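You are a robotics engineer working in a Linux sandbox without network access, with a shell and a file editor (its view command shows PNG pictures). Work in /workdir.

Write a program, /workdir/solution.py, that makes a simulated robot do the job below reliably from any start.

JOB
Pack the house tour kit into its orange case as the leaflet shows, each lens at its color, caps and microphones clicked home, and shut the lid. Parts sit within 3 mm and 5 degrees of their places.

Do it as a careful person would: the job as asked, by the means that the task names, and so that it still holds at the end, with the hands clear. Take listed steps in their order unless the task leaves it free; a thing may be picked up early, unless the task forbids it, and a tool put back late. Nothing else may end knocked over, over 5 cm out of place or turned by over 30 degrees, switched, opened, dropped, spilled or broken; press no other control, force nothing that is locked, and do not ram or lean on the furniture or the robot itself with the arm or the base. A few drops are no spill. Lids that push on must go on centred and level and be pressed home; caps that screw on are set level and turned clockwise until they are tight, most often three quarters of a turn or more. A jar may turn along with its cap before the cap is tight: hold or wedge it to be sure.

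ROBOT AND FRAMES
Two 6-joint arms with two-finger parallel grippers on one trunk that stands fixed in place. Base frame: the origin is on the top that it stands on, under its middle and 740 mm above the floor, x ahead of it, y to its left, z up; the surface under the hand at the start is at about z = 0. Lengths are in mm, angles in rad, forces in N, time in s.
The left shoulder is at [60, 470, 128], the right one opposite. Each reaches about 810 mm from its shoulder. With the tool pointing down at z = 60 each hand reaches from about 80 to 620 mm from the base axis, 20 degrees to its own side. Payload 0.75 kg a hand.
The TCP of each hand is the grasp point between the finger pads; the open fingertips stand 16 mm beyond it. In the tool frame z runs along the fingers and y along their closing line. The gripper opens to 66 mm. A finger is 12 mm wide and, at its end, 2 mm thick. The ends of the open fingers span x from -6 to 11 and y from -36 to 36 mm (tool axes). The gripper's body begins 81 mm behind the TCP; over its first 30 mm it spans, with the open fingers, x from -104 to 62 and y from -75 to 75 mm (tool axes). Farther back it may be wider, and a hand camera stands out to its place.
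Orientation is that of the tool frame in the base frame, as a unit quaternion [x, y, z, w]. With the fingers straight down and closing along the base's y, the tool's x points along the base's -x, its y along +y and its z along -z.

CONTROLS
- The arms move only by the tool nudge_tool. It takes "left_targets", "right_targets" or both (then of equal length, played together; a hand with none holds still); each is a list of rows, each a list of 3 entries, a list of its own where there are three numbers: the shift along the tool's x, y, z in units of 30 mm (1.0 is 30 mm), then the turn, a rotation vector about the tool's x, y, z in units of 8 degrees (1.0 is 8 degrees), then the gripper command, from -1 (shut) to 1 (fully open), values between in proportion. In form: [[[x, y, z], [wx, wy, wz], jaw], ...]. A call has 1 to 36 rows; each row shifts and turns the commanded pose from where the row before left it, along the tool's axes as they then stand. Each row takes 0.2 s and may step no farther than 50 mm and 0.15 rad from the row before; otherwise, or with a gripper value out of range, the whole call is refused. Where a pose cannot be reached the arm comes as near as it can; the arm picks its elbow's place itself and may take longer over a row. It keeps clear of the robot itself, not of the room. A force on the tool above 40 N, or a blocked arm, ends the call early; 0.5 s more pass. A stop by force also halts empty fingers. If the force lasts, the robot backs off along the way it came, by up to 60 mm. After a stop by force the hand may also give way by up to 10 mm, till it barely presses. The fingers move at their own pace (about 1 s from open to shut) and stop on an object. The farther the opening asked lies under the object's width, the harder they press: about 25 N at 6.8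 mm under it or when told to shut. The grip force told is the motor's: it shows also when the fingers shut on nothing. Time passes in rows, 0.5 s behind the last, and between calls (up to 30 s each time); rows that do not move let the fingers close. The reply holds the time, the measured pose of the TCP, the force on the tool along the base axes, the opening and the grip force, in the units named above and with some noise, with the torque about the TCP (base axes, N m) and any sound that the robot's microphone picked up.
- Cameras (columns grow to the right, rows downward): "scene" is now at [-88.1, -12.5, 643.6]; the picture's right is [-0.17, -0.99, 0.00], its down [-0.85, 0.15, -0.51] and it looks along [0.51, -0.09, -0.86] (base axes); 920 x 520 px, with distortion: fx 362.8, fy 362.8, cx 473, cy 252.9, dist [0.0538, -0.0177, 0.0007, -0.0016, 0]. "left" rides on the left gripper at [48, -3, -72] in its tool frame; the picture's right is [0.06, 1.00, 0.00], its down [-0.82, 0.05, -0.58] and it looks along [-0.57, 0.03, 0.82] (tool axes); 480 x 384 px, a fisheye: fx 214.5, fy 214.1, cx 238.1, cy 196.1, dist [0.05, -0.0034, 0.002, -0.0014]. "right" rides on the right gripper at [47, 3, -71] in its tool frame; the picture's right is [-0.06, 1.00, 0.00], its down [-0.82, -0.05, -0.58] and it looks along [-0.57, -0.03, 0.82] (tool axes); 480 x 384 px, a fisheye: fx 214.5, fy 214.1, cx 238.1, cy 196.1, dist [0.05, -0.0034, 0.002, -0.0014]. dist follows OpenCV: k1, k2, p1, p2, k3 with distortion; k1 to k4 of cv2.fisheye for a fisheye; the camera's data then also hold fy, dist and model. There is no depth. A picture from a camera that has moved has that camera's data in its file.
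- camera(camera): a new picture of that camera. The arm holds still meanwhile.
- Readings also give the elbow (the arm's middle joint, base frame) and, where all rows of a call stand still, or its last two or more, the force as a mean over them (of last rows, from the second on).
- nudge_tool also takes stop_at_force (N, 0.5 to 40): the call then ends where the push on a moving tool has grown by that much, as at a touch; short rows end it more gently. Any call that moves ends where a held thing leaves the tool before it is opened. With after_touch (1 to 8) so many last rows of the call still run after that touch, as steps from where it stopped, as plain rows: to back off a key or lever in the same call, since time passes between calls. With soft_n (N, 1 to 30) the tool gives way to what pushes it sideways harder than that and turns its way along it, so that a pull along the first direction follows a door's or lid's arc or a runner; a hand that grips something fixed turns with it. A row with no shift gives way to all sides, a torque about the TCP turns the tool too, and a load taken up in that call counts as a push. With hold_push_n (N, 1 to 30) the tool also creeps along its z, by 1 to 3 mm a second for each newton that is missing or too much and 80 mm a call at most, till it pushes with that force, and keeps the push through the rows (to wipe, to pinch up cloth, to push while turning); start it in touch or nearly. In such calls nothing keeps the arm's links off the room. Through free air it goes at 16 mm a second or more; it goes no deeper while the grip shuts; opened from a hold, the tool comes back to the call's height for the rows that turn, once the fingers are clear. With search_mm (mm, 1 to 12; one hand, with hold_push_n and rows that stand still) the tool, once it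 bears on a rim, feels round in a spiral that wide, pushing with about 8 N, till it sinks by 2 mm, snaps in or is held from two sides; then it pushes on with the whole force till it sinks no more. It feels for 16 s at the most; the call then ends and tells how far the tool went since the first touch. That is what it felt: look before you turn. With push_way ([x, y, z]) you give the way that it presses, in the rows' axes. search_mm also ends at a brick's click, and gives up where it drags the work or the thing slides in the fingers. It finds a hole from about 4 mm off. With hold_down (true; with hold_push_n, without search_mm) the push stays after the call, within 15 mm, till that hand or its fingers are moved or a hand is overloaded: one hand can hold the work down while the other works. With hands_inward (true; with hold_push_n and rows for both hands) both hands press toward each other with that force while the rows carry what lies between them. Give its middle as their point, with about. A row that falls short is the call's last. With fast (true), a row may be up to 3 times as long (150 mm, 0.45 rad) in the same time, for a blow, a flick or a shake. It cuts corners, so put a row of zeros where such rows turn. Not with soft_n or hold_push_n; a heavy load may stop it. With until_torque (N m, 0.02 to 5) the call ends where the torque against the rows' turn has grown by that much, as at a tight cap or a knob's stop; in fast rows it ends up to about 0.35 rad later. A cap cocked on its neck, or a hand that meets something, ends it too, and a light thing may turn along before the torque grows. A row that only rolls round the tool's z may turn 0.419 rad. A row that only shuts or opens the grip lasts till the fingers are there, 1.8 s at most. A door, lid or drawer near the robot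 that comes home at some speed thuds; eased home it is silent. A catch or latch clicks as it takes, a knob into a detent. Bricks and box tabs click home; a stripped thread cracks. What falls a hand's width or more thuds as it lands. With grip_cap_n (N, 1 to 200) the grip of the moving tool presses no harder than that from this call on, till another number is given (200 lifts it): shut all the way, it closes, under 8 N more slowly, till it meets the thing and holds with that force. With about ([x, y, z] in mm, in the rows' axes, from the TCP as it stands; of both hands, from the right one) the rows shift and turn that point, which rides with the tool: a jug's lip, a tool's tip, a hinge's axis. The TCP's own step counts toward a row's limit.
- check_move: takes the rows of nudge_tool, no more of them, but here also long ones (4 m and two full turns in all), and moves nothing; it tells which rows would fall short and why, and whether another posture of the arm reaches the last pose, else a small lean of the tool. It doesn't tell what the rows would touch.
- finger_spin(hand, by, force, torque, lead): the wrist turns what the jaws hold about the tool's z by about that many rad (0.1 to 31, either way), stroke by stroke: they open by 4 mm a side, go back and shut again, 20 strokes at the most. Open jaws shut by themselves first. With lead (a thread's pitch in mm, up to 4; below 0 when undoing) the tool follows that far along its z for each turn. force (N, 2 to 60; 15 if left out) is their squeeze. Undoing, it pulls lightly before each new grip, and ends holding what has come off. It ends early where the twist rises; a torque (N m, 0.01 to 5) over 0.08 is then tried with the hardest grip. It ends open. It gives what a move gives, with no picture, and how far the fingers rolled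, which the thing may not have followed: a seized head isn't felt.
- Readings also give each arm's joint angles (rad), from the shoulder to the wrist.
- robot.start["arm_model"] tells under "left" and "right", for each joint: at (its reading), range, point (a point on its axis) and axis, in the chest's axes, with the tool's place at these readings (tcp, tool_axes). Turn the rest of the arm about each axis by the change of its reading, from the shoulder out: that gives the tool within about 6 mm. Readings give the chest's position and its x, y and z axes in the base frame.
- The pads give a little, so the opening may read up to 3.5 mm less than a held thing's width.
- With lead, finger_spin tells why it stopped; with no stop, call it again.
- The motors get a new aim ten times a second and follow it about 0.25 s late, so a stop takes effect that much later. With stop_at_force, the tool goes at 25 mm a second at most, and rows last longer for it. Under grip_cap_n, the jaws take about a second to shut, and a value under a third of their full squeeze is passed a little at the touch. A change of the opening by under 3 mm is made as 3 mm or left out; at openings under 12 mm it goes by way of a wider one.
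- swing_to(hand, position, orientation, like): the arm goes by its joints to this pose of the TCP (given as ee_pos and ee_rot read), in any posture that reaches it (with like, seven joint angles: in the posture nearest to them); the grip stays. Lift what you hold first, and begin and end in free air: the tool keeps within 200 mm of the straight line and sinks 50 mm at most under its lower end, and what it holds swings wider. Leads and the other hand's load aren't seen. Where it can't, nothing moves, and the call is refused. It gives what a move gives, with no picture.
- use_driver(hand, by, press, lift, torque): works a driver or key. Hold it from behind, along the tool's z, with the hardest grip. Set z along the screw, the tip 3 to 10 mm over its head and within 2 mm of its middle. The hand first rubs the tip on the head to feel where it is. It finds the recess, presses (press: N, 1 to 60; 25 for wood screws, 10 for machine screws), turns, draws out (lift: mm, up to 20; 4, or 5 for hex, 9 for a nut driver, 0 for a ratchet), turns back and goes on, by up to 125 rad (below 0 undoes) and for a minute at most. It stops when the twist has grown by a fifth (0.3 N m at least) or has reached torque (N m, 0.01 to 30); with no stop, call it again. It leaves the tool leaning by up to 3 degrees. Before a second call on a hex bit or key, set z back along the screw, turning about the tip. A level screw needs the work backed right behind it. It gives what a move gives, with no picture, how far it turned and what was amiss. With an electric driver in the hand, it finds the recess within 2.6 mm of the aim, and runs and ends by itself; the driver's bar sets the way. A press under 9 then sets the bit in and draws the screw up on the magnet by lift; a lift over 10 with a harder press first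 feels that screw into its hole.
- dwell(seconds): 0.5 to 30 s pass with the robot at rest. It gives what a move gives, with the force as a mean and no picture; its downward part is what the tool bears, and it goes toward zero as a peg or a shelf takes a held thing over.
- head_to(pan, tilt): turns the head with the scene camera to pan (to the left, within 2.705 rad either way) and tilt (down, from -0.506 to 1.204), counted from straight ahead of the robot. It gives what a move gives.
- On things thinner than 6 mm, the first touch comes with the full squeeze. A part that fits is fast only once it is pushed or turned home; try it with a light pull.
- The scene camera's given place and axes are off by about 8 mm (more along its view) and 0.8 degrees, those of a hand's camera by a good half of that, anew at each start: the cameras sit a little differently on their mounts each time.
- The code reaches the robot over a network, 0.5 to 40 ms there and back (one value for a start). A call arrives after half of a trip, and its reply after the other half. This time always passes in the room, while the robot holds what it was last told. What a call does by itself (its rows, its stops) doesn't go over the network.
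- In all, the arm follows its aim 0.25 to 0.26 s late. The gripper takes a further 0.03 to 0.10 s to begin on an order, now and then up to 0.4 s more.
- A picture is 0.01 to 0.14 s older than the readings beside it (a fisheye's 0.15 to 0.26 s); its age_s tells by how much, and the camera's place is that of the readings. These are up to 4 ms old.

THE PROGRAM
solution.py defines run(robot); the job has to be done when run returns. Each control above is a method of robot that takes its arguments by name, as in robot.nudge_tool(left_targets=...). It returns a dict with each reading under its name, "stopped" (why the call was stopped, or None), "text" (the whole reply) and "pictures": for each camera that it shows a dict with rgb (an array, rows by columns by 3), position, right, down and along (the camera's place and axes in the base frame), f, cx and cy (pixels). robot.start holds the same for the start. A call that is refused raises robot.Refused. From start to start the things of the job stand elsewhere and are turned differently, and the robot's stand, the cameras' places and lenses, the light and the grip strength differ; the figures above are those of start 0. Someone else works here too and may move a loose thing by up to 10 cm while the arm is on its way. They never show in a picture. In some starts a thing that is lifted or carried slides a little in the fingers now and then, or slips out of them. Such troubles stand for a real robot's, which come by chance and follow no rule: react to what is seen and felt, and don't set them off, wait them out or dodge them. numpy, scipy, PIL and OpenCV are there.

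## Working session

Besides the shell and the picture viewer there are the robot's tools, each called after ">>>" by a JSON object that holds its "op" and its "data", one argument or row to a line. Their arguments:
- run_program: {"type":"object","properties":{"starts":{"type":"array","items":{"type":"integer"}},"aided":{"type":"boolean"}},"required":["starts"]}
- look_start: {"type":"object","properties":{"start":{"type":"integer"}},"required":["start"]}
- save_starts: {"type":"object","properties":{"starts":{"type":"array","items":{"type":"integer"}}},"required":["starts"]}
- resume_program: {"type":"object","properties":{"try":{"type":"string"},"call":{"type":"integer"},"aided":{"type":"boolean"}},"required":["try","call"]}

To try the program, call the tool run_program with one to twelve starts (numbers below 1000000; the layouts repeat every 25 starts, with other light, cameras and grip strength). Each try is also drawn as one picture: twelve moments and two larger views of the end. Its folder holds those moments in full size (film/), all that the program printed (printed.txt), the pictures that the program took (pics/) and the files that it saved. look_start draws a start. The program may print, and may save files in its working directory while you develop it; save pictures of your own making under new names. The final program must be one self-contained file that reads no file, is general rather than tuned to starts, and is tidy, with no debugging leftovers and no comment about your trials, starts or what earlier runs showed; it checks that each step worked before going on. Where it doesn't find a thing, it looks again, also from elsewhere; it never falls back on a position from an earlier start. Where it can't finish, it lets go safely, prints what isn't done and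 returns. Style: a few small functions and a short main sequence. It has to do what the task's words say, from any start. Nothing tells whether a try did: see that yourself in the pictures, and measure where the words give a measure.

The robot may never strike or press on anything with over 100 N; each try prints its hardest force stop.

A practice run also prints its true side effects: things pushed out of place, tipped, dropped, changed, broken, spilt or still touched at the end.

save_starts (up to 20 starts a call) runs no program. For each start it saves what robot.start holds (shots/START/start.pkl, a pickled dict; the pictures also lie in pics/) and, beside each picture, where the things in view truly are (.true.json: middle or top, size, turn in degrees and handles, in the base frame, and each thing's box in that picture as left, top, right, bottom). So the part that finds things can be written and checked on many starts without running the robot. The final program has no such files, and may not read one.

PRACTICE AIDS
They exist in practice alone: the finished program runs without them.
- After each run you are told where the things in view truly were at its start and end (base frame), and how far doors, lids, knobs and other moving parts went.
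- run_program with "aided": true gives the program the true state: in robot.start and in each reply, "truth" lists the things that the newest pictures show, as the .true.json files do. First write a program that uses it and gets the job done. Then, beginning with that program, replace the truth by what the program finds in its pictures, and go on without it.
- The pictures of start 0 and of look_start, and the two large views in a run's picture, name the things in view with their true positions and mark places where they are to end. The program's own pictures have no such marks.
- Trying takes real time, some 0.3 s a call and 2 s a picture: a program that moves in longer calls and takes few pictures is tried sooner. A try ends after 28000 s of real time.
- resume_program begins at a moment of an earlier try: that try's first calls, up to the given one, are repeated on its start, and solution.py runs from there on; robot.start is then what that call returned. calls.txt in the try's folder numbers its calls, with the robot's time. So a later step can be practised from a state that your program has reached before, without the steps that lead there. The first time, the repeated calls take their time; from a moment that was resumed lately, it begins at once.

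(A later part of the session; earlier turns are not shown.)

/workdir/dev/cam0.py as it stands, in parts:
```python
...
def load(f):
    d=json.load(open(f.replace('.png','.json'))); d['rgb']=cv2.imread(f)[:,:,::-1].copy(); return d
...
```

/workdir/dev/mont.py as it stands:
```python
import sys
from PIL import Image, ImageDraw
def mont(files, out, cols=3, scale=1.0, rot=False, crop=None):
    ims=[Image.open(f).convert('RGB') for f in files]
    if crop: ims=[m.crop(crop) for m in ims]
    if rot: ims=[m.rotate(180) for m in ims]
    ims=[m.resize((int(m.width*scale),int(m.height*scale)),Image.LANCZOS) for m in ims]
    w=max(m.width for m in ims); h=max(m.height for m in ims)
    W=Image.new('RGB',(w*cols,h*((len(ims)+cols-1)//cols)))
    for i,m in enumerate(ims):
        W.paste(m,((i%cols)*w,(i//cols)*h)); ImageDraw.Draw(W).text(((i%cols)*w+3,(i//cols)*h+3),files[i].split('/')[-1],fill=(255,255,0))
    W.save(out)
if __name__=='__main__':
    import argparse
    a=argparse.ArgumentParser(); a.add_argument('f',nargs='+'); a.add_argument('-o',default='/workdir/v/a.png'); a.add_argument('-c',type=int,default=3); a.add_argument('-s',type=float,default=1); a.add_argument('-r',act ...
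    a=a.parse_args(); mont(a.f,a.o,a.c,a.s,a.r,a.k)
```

View /workdir/runs/005_start27/film.png

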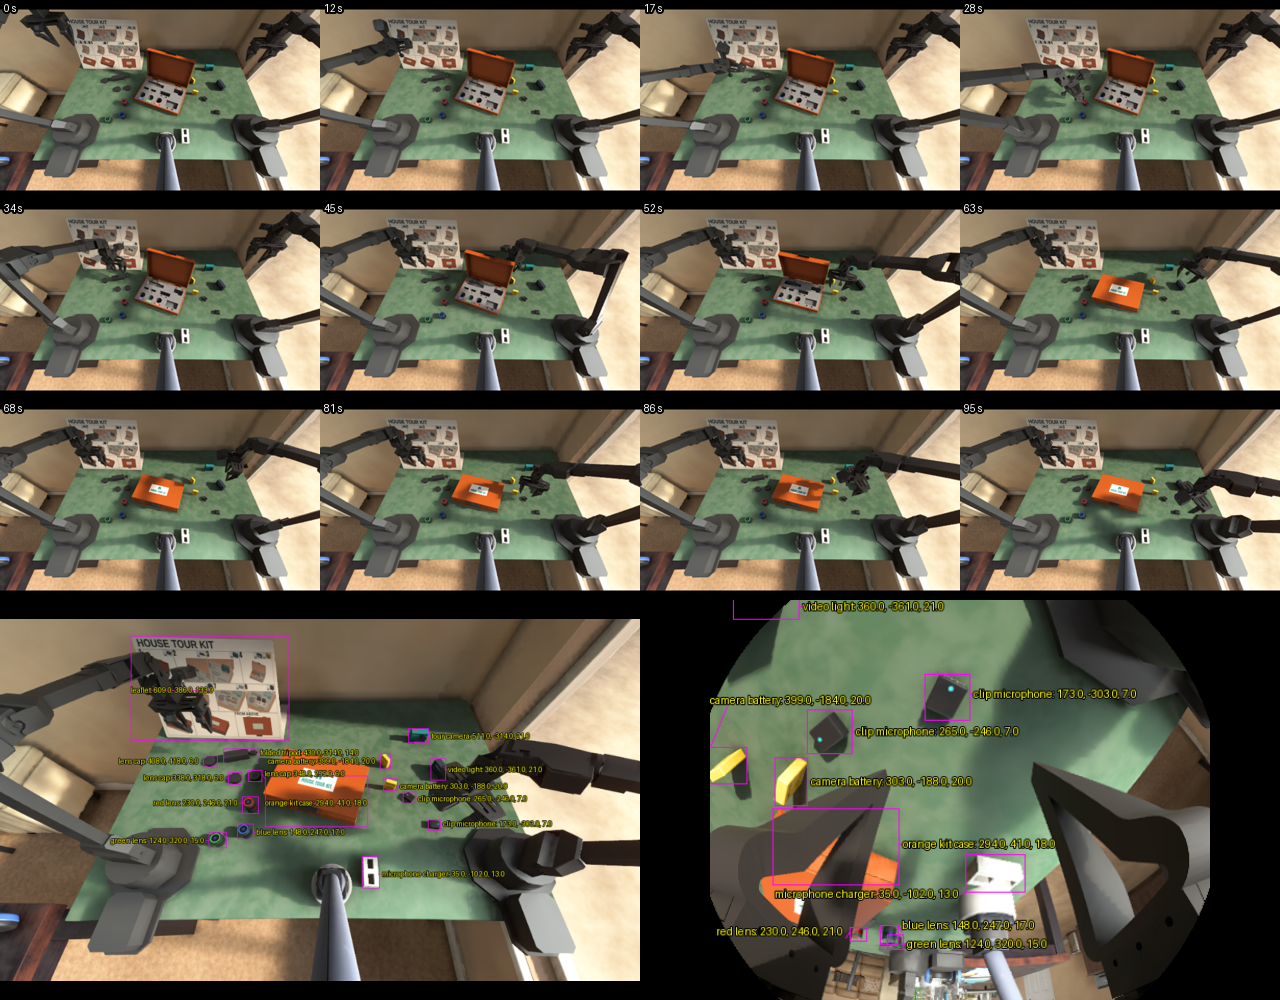

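```bash
cd /workdir
cat > dev/base1.py <<'EOF'
import numpy as np, cv2, pickle, time, os
from scipy.spatial.transform import Rotation as Rot
np.set_printoptions(precision=2, suppress=True, linewidth=200)
def rx(a): c,s=np.cos(a),np.sin(a); return np.array([[1,0,0],[0,c,-s],[0,s,c]])
def ry(a): c,s=np.cos(a),np.sin(a); return np.array([[c,0,s],[0,1,0],[-s,0,c]])
def rz(a): c,s=np.cos(a),np.sin(a); return np.array([[c,-s,0],[s,c,0],[0,0,1]])
def pose(R=np.eye(3),p=(0,0,0)):
    T=np.eye(4); T[:3,:3]=R; T[:3,3]=p; return T
def down(yaw,pitch=0.,roll=0.): return rz(np.radians(yaw))@ry(-np.radians(pitch))@rx(np.radians(roll))@np.diag([-1.,1,-1])
SG={'left':-1,'right':1}
def fk(side,q):
    s=SG[side]; Z=rz(s*q[0]); F=Z@ry(q[1]+q[2]); R=F@rz(s*q[3])@ry(q[4])@rz(s*q[5])
    return pose(R,np.array([60,-470*s,127.8])+Z@ry(q[1])@[59.6,0,300]+F[:,2]*300+R[:,2]*199.7)
def ik(side,T):
    s=SG[side]; w=T[:3,3]-199.7*T[:3,2]-[60,-470*s,127.8]; az=np.arctan2(w[1],w[0]); r=np.hypot(w[0],w[1]); d=np.linalg.norm(w)
    a=np.hypot(59.6,300); o=np.arctan2(59.6,300); c=(d*d-a*a-300**2)/(2*a*300)
    if abs(c)>1: return None
    e=np.arccos(c); q1=np.arctan2(r,w[2])-np.arctan2(300*np.sin(e),a+300*np.cos(e))-o; q2=e+o
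    M=(rz(az)@ry(q1+q2)).T@T[:3,:3]
    return np.array([s*az,q1,q2,s*np.arctan2(M[1,2],M[0,2]),np.arccos(M[2,2]),s*np.arctan2(M[2,1],-M[2,0])])
LOG=[]
class Arm:
    def __init__(s, robot, side):
        s.r=robot; s.side=side; s.jaw=1.0; s.read(robot.start); s.cmd=s.q.copy()
    def read(s, d):
        s.d=d
        s.p=np.array(d[s.side+'_ee_pos']); s.R=Rot.from_quat(d[s.side+'_ee_rot']).as_matrix()
        s.q=np.delete(d[s.side+'_joint angles'],2); s.F=np.array(d[s.side+'_wrist_force']); s.w=d[s.side+'_grip_width']
    def goq(s,q,step=40.,extra=0,**k):
        n=1
        while True:
            Ts=[fk(s.side,s.cmd+(q-s.cmd)*i/n) for i in range(n+1)]
            D=[np.linalg.inv(a)@b for a,b in zip(Ts,Ts[1:])]
            rv=[Rot.from_matrix(d[:3,:3]).as_rotvec() for d in D]
            if max(np.linalg.norm(d[:3,3]) for d in D)<=step and max(map(np.linalg.norm,rv))<0.145: break
            n+=1
        rows=[[list(map(float,d[:3,3]/30)),list(map(float,np.degrees(r)/8)),float(s.jaw)] for d,r in zip(D,rv)]+[[[0,0,0],[0,0,0],float(s.jaw)]]*extra
        for i in range(0,len(rows),36):
            d=s.r.nudge_tool(**{s.side+'_targets':rows[i:i+36]},**k); s.read(d)
            if d['stopped']: print('STOP',d['stopped'])
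        s.cmd=np.array(q); LOG.append(dict(kind='move',side=s.side,cmd=s.cmd.copy(),q=s.q.copy(),p=s.p.copy(),R=s.R.copy(),F=s.F.copy(),M=np.array(d[s.side+'_moment']),t=d['t'],w=s.w))
        return d
    def go(s,p,R,**k):
        q=ik(s.side,pose(R,p))
        if q is None or q[4]<0.25 or q[4]>2.15 or abs(q[5])>3.0 or q[2]>3.05: print('unreachable',p,q); return None
        return s.goq(q,**k)
    def pic(s,cam=None,tag=''):
        d=s.r.camera(camera=cam or s.side); c=d['pictures'][cam or s.side]
        LOG.append(dict(kind='pic',side=s.side,cam=cam or s.side,c=c,q=s.q.copy(),p=s.p.copy(),R=s.R.copy(),cmd=s.cmd.copy(),w=s.w,tag=tag,truth=d.get('truth'))); return c
def save(): pickle.dump(LOG,open('log.pkl','wb'))
EOF
cat dev/base1.py > solution.py; cat >> solution.py <<'EOF'
def run(robot):
    L=Arm(robot,'left'); R=Arm(robot,'right')
    for A in (L,R): print(fk(A.side,A.q)[:3,3]-A.p, ik(A.side,pose(A.R,A.p))-A.q)
    rng=np.random.default_rng(1)
    L.go([300,420,280],down(0))
    # gripper portraits
    robot.head_to(pan=0.0,tilt=0.75)
    for yaw,pit in ((0,0),(90,0),(180,0),(-90,0),(45,0)):
        if R.go([170,-60,340],down(yaw,pit)): R.pic('scene','grip')
    R.jaw=-1; R.go([170,-60,340],down(0),extra=5); R.pic('scene','grip'); R.pic(tag='shut')
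    R.jaw=0; R.go([170,-60,340],down(0),extra=5); R.pic(tag='half'); R.jaw=1
    R.go([200,-80,250],down(0),extra=3)
    robot.head_to(pan=-0.1,tilt=1.03)
    R.go([190,-64,150],down(0))
    # friction: one joint at a time
    q0=R.cmd.copy()
    for j in range(6):
        for a in (.03,.032,.034,.036,.026,.022,.018,.014,.010,.006,.002,0):
            q=q0.copy(); q[j]+=a*(1 if j<3 else 2)*(-1 if j in (1,2) else 1); R.goq(q)
    # views of the foam
    for x,y,z,yaw,pit,rol in ((260,-64,230,0,-15,0),(250,-64,160,0,-20,0),(240,-140,130,0,-15,0),(240,10,130,0,-15,0),(200,-130,80,0,0,0),(200,-64,80,0,0,0),(200,10,80,0,0,0),
        (270,-140,100,0,-20,0),(270,-64,100,0,-20,0),(270,10,100,0,-20,0),(240,-64,150,60,0,0),(240,-64,150,100,0,0),(240,-64,150,160,0,0),(230,-64,150,-60,0,0),(240,-130,150,-95,0,0),(220,-64,130,0,10,15),(220,-64,130,0,10,-15),(230,-130,130,90,30,0)):
        if R.go([x,y,z],down(yaw,pit,rol),extra=2): R.pic(tag='foam')
    R.go([200,-64,200],down(0)); R.go([250,-400,280],down(0))
    L.go([220,100,250],down(0))
    for x,y,z,yaw,pit,rol in ((250,-30,200,0,-15,0),(240,10,130,0,-15,0),(200,-64,80,0,0,0),(200,10,80,0,0,0),(240,0,150,-60,0,0),(240,-20,150,-100,0,0),(240,-20,150,-160,0,0),(230,0,150,60,0,0),(220,0,130,0,10,15),(220,0,130,0,10,-15),(230,20,130,-90,30,0)):
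        if L.go([x,y,z],down(yaw,pit,rol),extra=2): L.pic(tag='foam')
    L.go([220,100,200],down(0)); L.go([300,420,280],down(0)); L.pic('scene','case')
    save()
EOF
```

```text
(no output)
```

>>> {"op": "run_program", "data": {
  "starts": [0],
  "aided": true
}}

```text
start 0: the program ran to its end; ended at 162 s after 154 calls; force stops 0; side effects: none; picture: runs/006_start0/film.png
truly, at the start (base frame, mm): orange kit case middle [257.0, -64.0, 18.0], turned -89.0 degrees; blue lens middle [77.0, 221.0, 17.0], turned -167.0 degrees; green lens middle [131.0, 344.0, 15.0], turned 86.0 degrees; red lens middle [224.0, 192.0, 21.0], turned -6.0 degrees; microphone charger middle [244.0, -308.0, 13.0], turned 169.0 degrees; camera battery middle [337.0, -239.0, 20.0], turned -170.0 degrees; camera battery middle [414.0, -237.0, 20.0], turned -173.0 degrees; video light middle [351.0, -333.0, 21.0], turned -143.0 degrees; tour camera middle [255.0, -518.0, 21.0], turned -170.0 degrees; folded tripod middle [366.0, 188.0, 14.0], turned -90.0 degrees; lens cap middle [254.0, 128.0, 6.0], turned -163.0 degrees; lens cap middle [289.0, 243.0, 6.0], turned -128.0 degrees; lens cap middle [351.0, 307.0, 6.0], turned -1.0 degrees; clip microphone middle [58.0, -293.0, 7.0], turned -52.0 degrees; clip microphone middle [93.0, -351.0, 7.0], turned -8.0 degrees; kit case lid middle [395.0, -61.0, 122.0], turned to 105.0 degrees (shut 0.0, open 105.0)
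truly, at the end (base frame, mm): orange kit case middle [260.0, -66.0, 18.0], turned -87.0 degrees; blue lens middle [77.0, 221.0, 17.0], turned -167.0 degrees; green lens middle [131.0, 344.0, 15.0], turned 86.0 degrees; red lens middle [224.0, 192.0, 21.0], turned -6.0 degrees; microphone charger middle [244.0, -308.0, 13.0], turned 169.0 degrees; camera battery middle [337.0, -239.0, 20.0], turned -170.0 degrees; camera battery middle [414.0, -237.0, 20.0], turned -173.0 degrees; video light middle [351.0, -333.0, 21.0], turned -143.0 degrees; tour camera middle [255.0, -518.0, 21.0], turned -170.0 degrees; folded tripod middle [366.0, 188.0, 14.0], turned -90.0 degrees; lens cap middle [254.0, 128.0, 6.0], turned -163.0 degrees; lens cap middle [289.0, 243.0, 6.0], turned -128.0 degrees; lens cap middle [351.0, 307.0, 6.0], turned -1.0 degrees; clip microphone middle [58.0, -293.0, 7.0], turned -52.0 degrees; clip microphone middle [93.0, -351.0, 7.0], turned -8.0 degrees; leaflet middle [496.0, 306.0, 133.0], turned -90.0 degrees
truly, parts that move: kit case lid turns from 0 (shut) to 105 (open) degrees: 105 at the start, 105 to 105 on the way, 105 at the end
[-0.37 -0.24  0.09] [-0. -0.  0. -0. -0.  0.]
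[ 0.18 -0.25 -0.73] [ 0. -0. -0.  0.  0.  0.]
unreachable [250, -30, 200] None
```

```bash
cd /workdir; python3 - <<'EOF'
import pickle, numpy as np
np.set_printoptions(precision=1, suppress=True, linewidth=200)
L=pickle.load(open('runs/006_start0/log.pkl','rb'))
M=[l for l in L if l['kind']=='move']
i0=10; q0=M[i0]['cmd']
for j in range(6):
    seg=M[i0+1+12*j:i0+13+12*j]
    print(j,'cmd',np.array([m['cmd'][j]-q0[j] for m in seg])*1000); print('  q  ',np.array([m['q'][j]-q0[j] for m in seg])*1000)
for m in M[:11]+M[83:]: print(m['side'][0],(m['cmd']-m['q'])*1000,m['F'],np.round(m['M'],2).tolist(),m['w'])
print([ (l['truth'][0]['centre'],l['truth'][0]['yaw']) for l in L if l['kind']=='pic' and l['tag']=='foam'][::3])
EOF
python3 dev/mont.py $(ls runs/006_start0/pics/*scene.png | sed -n '2,7p') -s 1.6 -c 3 -k 330 60 730 420
```

```text
0 cmd [  2.   4.   6.  -4.  -8. -12. -16. -20. -24. -28. -30. -30.]
  q   [ -0.9   1.1   4.1   1.1  -4.9  -5.9 -11.9 -16.9 -18.9 -25.9 -26.9 -26.9]
1 cmd [-32. -34. -36. -26. -22. -18. -14. -10.  -6.  -2.   0.   0.]
  q   [-17.5 -18.5 -20.5 -22.5 -22.5 -22.5 -22.5 -22.5 -17.5 -13.5  -3.5  -3.5]
2 cmd [-32. -34. -36. -26. -22. -18. -14. -10.  -6.  -2.   0.   0.]
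  q   [-28.5 -30.5 -30.5 -30.5 -27.5 -23.5 -18.5 -18.5 -14.5 -14.5  -8.5  -8.5]
3 cmd [64. 68. 72. 52. 44. 36. 28. 20. 12.  4.  0.  0.]
  q   [56. 56. 66. 52. 45. 38. 23. 19. 19.  5.  3. -3.]
4 cmd [64. 68. 72. 52. 44. 36. 28. 20. 12.  4.  0.  0.]
  q   [58.4 61.4 65.4 58.4 47.4 33.4 33.4 25.4 18.4  9.4  0.4 -0.6]
5 cmd [  64.    68.    72.    52.    44.    36.    28.    20.    12.     4.     0.  -191.7]
  q   [  55.1   65.1   65.1   60.1   53.1   45.1   39.1   24.1   18.1   11.1    8.1 -180.9]
l [ 4.4 -6.3  1.8 -9.   4.1  1.4] [2.5 0.4 0.9] [-0.02, -0.09, 0.0] 65.9
r [ -2.3  -4.8 -35.4   5.   15.7   6.7] [-0.3  0.2 -1.7] [0.08, -0.02, 0.02] 65.9
r [ -2.3  -2.8   0.6   5.   -0.3 -11.1] [0.8 1.6 1.3] [-0.05, 0.04, 0.01] 65.9
r [-2.3 -2.8  5.6  9.   1.7 -5.9] [0.9 3.7 2.6] [-0.08, 0.04, 0.01] 65.9
r [-3.3 -2.8 -1.4  7.   3.7  3.5] [1.4 4.9 3.3] [-0.01, 0.02, 0.03] 65.9
r [ -5.3  -2.8  12.6   5.  -10.3  -7.7] [-1.2 -5.3 -4. ] [0.09, -0.03, -0.01] 65.9
r [-5.3 -5.8 12.6  7.  -5.3  2.7] [0.9 3.6 3.7] [-0.03, 0.04, 0.0] 0.0
r [-5.3 -5.8 11.6  9.  -3.3 -3.3] [0.3 3.7 2.9] [-0.05, 0.07, 0.01] 33.1
r [ -3.9 -11.8   4.3   3.   -2.9  -3.9] [0.8 5.6 1.7] [-0.08, -0.03, 0.0] 65.9
r [ 3.9  6.5 11.5  3.  -6.4  5.9] [0.7 0.9 0.6] [-0.08, 0.01, 0.02] 65.9
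r [ 0.9  4.5  6.5  3.  -0.4  2.9] [-0.2  0.7  0.4] [-0.06, -0.03, 0.01] 65.9
r [-4.8  7.5 17.2  1.3 -7.7 -4.4] [0.5 0.7 1.4] [-0.07, -0.03, 0.01] 65.9
r [ -1.3 -16.9  13.7  -2.4  -5.1  -1.5] [2.6 3.  0.5] [-0.02, 0.07, 0.0] 65.9
r [ 4.1 -0.   7.   4.5 -7.3  5.1] [-2.4 -6.1 -1. ] [0.03, -0.04, 0.0] 65.9
r [  2.2 -17.5  17.1   3.   -6.   -1.8] [ 1.9  3.9 -0.5] [-0.09, 0.03, -0.01] 65.9
r [-2.3 12.3 -3.   5.  -6.7 -4.3] [-1.6 -3.5  0. ] [0.1, -0.02, -0.04] 65.9
r [-3.   4.8 -2.7  5.  -2.6 -3. ] [-0.6 -4.  -0.4] [0.09, 0.04, 0.0] 65.9
r [-23.8 -12.5   5.8  -5.3   2.4  13. ] [0.  5.  0.9] [-0.03, -0.42, 0.17] 65.9
r [ -4.1  13.8 -17.3  -3.8   2.5 -10.5] [-5.1 -5.7 -0.4] [0.18, -0.36, -0.24] 65.9
r [ -6.6  14.6 -19.5  -0.4   2.3 -14.2] [-5.6 -7.2 -1. ] [0.16, -0.31, -0.26] 65.9
r [  3.5 -22.3  16.9   0.   -7.   -3.7] [1.7 3.8 0.7] [-0.06, 0.04, -0.02] 65.9
r [  1.5 -17.3   6.9   2.   -0.   -5.8] [1.3 2.2 0. ] [0.08, -0.05, 0.03] 65.9
r [  1.5 -11.3  -2.1   2.    5.   -5. ] [ 1.8  4.8 -0.3] [-0.08, 0.01, 0.03] 65.9
r [  1.3 -14.9   4.2   2.    0.3   3.5] [0.3 3.6 0.1] [0.1, -0.03, -0.02] 65.9
r [-7.1 -9.6  4.3  2.   1.9 -2. ] [2.7 4.8 1.2] [-0.09, 0.04, -0.04] 65.9
r [ 4.9 -6.9  5.6 -1.6 -4.9 -6.1] [1.8 2.2 0.2] [-0.09, 0.07, -0.03] 65.9
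r [ 2.1 10.9 -9.2 -3.8  4.2 -1.2] [-1.2 -5.  -0.8] [0.09, 0.04, 0.0] 65.9
r [-1.2 -6.3  1.6  4.  -1.2 -3.1] [ 2.5  2.8 -0.3] [-0.08, 0.0, 0.0] 65.9
r [  2.7  16.1 -18.   -3.   12.5   2.7] [-2.  -2.8 -2. ] [0.03, 0.01, -0.02] 65.9
r [  9.   -2.7   3.1 -12.    7.2   6. ] [1.7 1.  1.6] [-0.01, -0.06, 0.0] 65.9
l [  0.6   7.7 -13.8   2.    0.6   5.6] [-1.3  3.4 -1.2] [0.09, 0.09, -0.03] 65.9
l [ 3.2  2.2 -3.3 11.5 -0.7  3.2] [-2.2  3.8 -0.1] [0.03, -0.05, 0.0] 65.9
l [  0.4  -7.6   9.3   3.  -10.1   5.4] [-2.   5.3 -0.8] [-0.01, 0.04, 0.01] 65.9
l [ -0.6 -25.5   6.3   3.   -2.3  -3.6] [ 2.  -5.2 -1. ] [0.08, 0.08, 0.0] 65.9
l [-3.   0.2 -6.5  9.   0.9 -4.1] [-1.5  3.5 -1.1] [-0.03, -0.04, 0.01] 65.9
l [ 2.8  3.3 -3.7  9.   1.  -1.6] [-1.6  4.1 -1.1] [-0.05, 0.0, 0.0] 65.9
l [ 0.8 -2.7 -0.7 12.   3.  -6.8] [ 1.5 -2.4  0.8] [0.06, 0.02, 0.01] 65.9
l [  1.7 -28.6   9.3   3.   -7.1   3.9] [ 1.4 -6.   0.5] [0.07, 0.0, -0.06] 65.9
l [ 2.9 -6.6 10.1  3.  -7.2 -0.9] [-1.   5.9 -1.2] [-0.1, 0.04, -0.01] 65.9
l [ -0.9 -20.3   7.7   7.  -10.5  -5.5] [ 0.6 -4.6  1.1] [0.05, 0.02, 0.02] 65.9
l [ -0.2 -17.5   2.4  12.7  -1.   -7.1] [ 2.2 -3.7 -0.9] [0.05, 0.06, 0.0] 65.9
l [  1.6 -18.8  -9.4   3.    7.7   5.6] [ 0.2 -1.  -0.4] [-0.07, -0.01, -0.01] 65.9
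l [ 4.4 -2.3 -3.2 -5.   6.1  1.4] [ 2.4 -0.5  0.8] [0.03, -0.12, -0.02] 65.9
[([257.0, -64.0, 18.0], -89.0), ([257.0, -64.0, 18.0], -89.0), ([257.0, -64.0, 18.0], -89.0), ([260.0, -66.0, 19.0], -87.0), ([260.0, -66.0, 18.0], -87.0), ([260.0, -66.0, 18.0], -87.0), ([260.0, -66.0, 18.0], -87.0), ([260.0, -66.0, 18.0], -87.0), ([260.0, -66.0, 18.0], -87.0), ([260.0, -66.0, 18.0], -87.0)]
```

View /workdir/v/a.png

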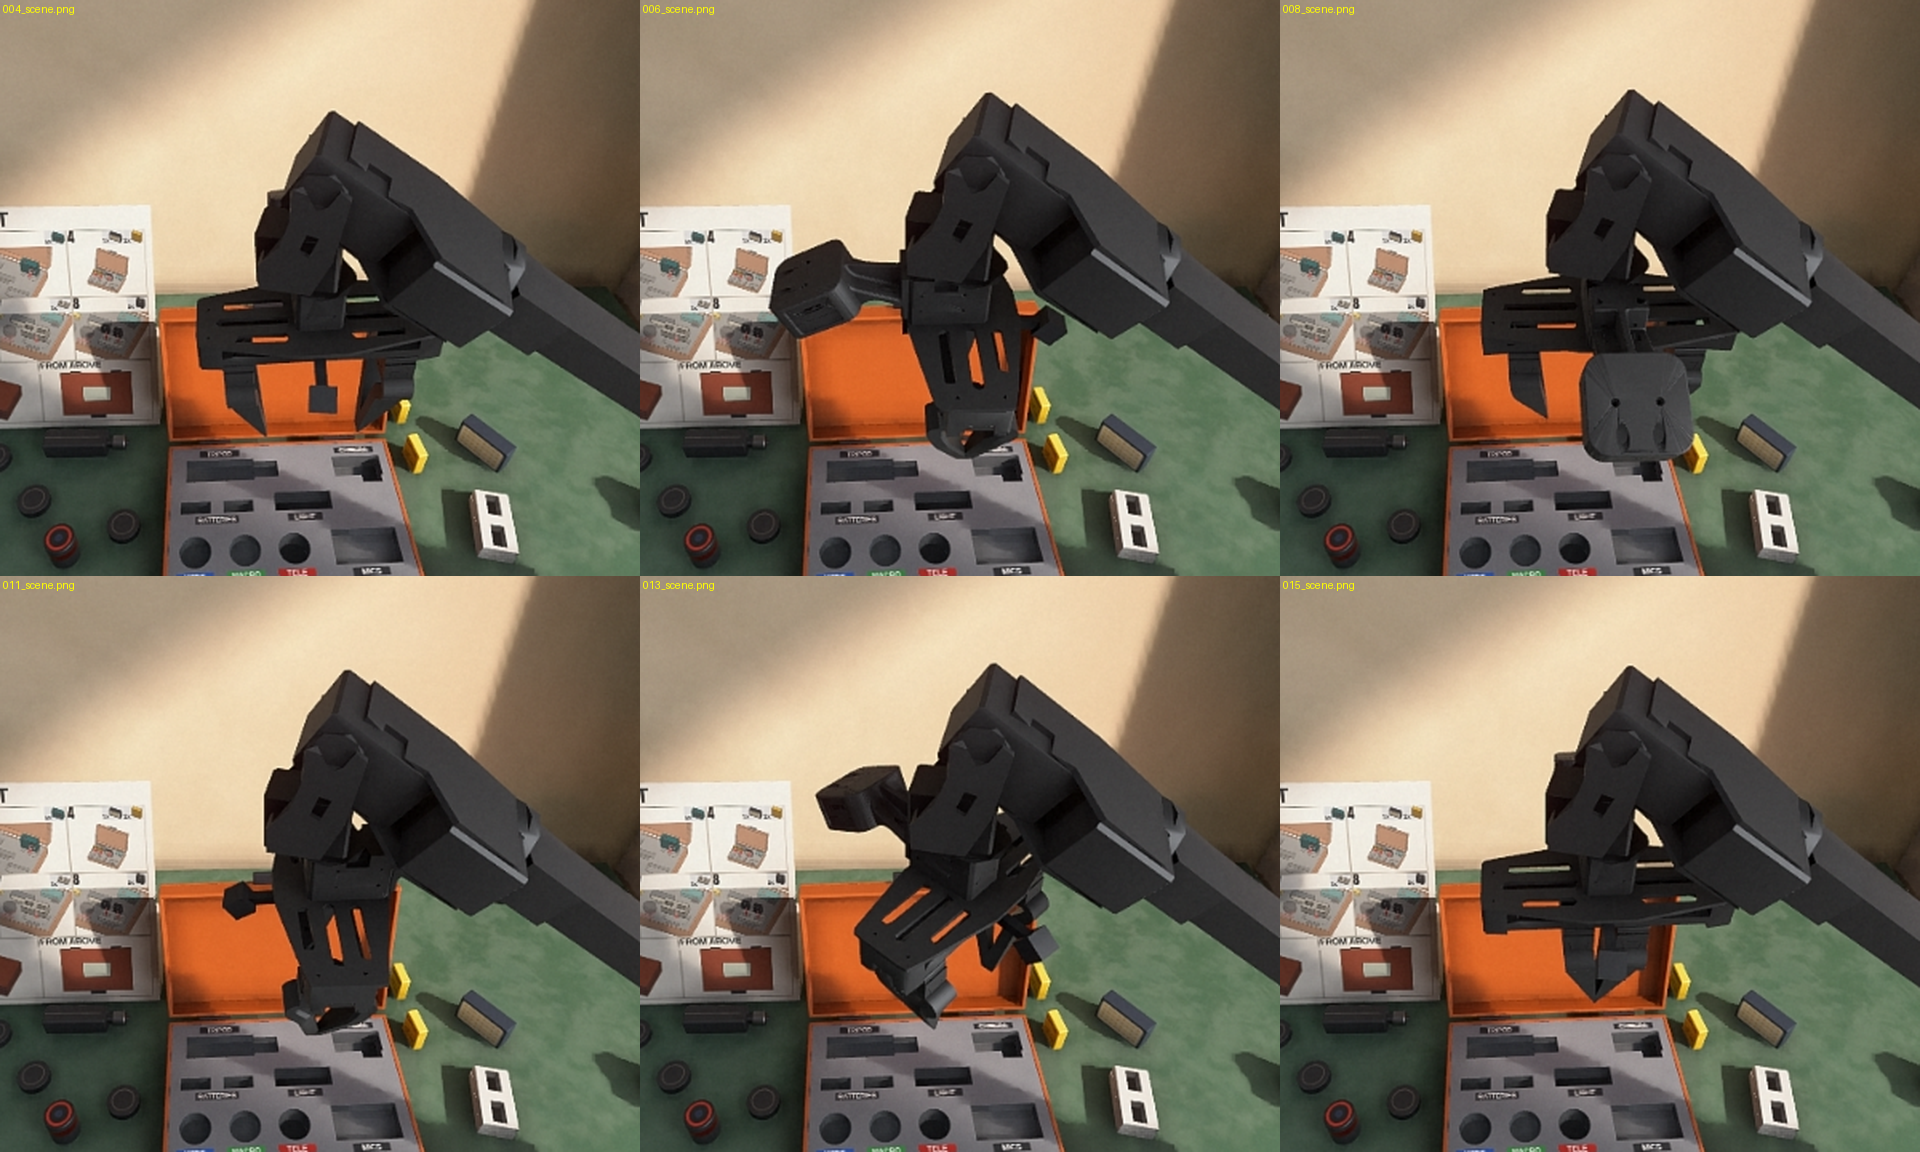

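```bash
cd /workdir; cat > dev/vis0.py <<'EOF'
import sys; sys.path.insert(0,'/workdir/dev')
from base1 import *
from scipy.optimize import least_squares
def campose(c): 
    U,_,V=np.linalg.svd(np.array([c['right'],c['down'],c['along']],float).T); return pose(U@V,c['position'])
def inv(T): return pose(T[:3,:3].T,-T[:3,:3].T@T[:3,3])
def app(T,P): return P@T[:3,:3].T+T[:3,3]
def tw(x): return pose(Rot.from_rotvec(x[3:6]).as_matrix(),x[:3])
def proj(c,P):
    k=c['dist']
    if c['model']=='fisheye':
        r=np.hypot(P[...,0],P[...,1])+1e-9; t=np.arctan2(r,P[...,2]); t2=t*t
        s=t*(1+t2*(k[0]+t2*(k[1]+t2*(k[2]+t2*k[3]))))/r; x,y=P[...,0]*s,P[...,1]*s
    else:
        a,b=P[...,0]/P[...,2],P[...,1]/P[...,2]; r2=a*a+b*b; s=1+r2*(k[0]+r2*(k[1]+r2*k[4]))
        x=a*s+2*k[2]*a*b+k[3]*(r2+2*a*a); y=b*s+k[2]*(r2+2*b*b)+2*k[3]*a*b
    return np.stack([c['f']*x+c['cx'],c['fy']*y+c['cy']],-1)
def rays(c,uv):
    K=np.array([[c['f'],0,c['cx']],[0,c['fy'],c['cy']],[0,0,1.]]); D=np.array(c['dist'],float); uv=np.array(uv,float).reshape(-1,1,2)
    n=(cv2.fisheye.undistortPoints(uv,K,D) if c['model']=='fisheye' else cv2.undistortPoints(uv,K,D)).reshape(-1,2)
    r=np.c_[n,np.ones(len(n))]; return r/np.linalg.norm(r,axis=1,keepdims=True)
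def rect(c,T,x0,x1,y0,y1,z,s):
    """T: object in camera. top view, y up"""
    X,Y=np.meshgrid(np.arange(x0,x1,1/s),np.arange(y1,y0,-1/s)); uv=proj(c,app(T,np.stack([X,Y,X*0+z],-1))).astype(np.float32)
    return cv2.remap(c['rgb'],uv[...,0],uv[...,1],cv2.INTER_CUBIC)
EOF
python3 - <<'EOF'
import sys; sys.path.insert(0,'/workdir/dev')
from vis0 import *
L=[l for l in pickle.load(open('/workdir/runs/006_start0/log.pkl','rb')) if l['kind']=='pic' and l['tag']=='foam']
out=[]
for i in (0,1,5,8,12,20):
    l=L[i]; t=l['truth'][0]; C=pose(rz(np.radians(t['yaw'])),[*t['centre'][:2],0])
    im=rect(l['c'],inv(campose(l['c']))@C,-160,160,-110,110,36,2)
    cv2.rectangle(im,(40,40),(600,400),(255,255,0),1); out.append(im)
cv2.imwrite('/workdir/v/a.png',np.vstack([np.hstack(out[:3]),np.hstack(out[3:])])[:,:,::-1])
EOF
```

```text
(no output)
```

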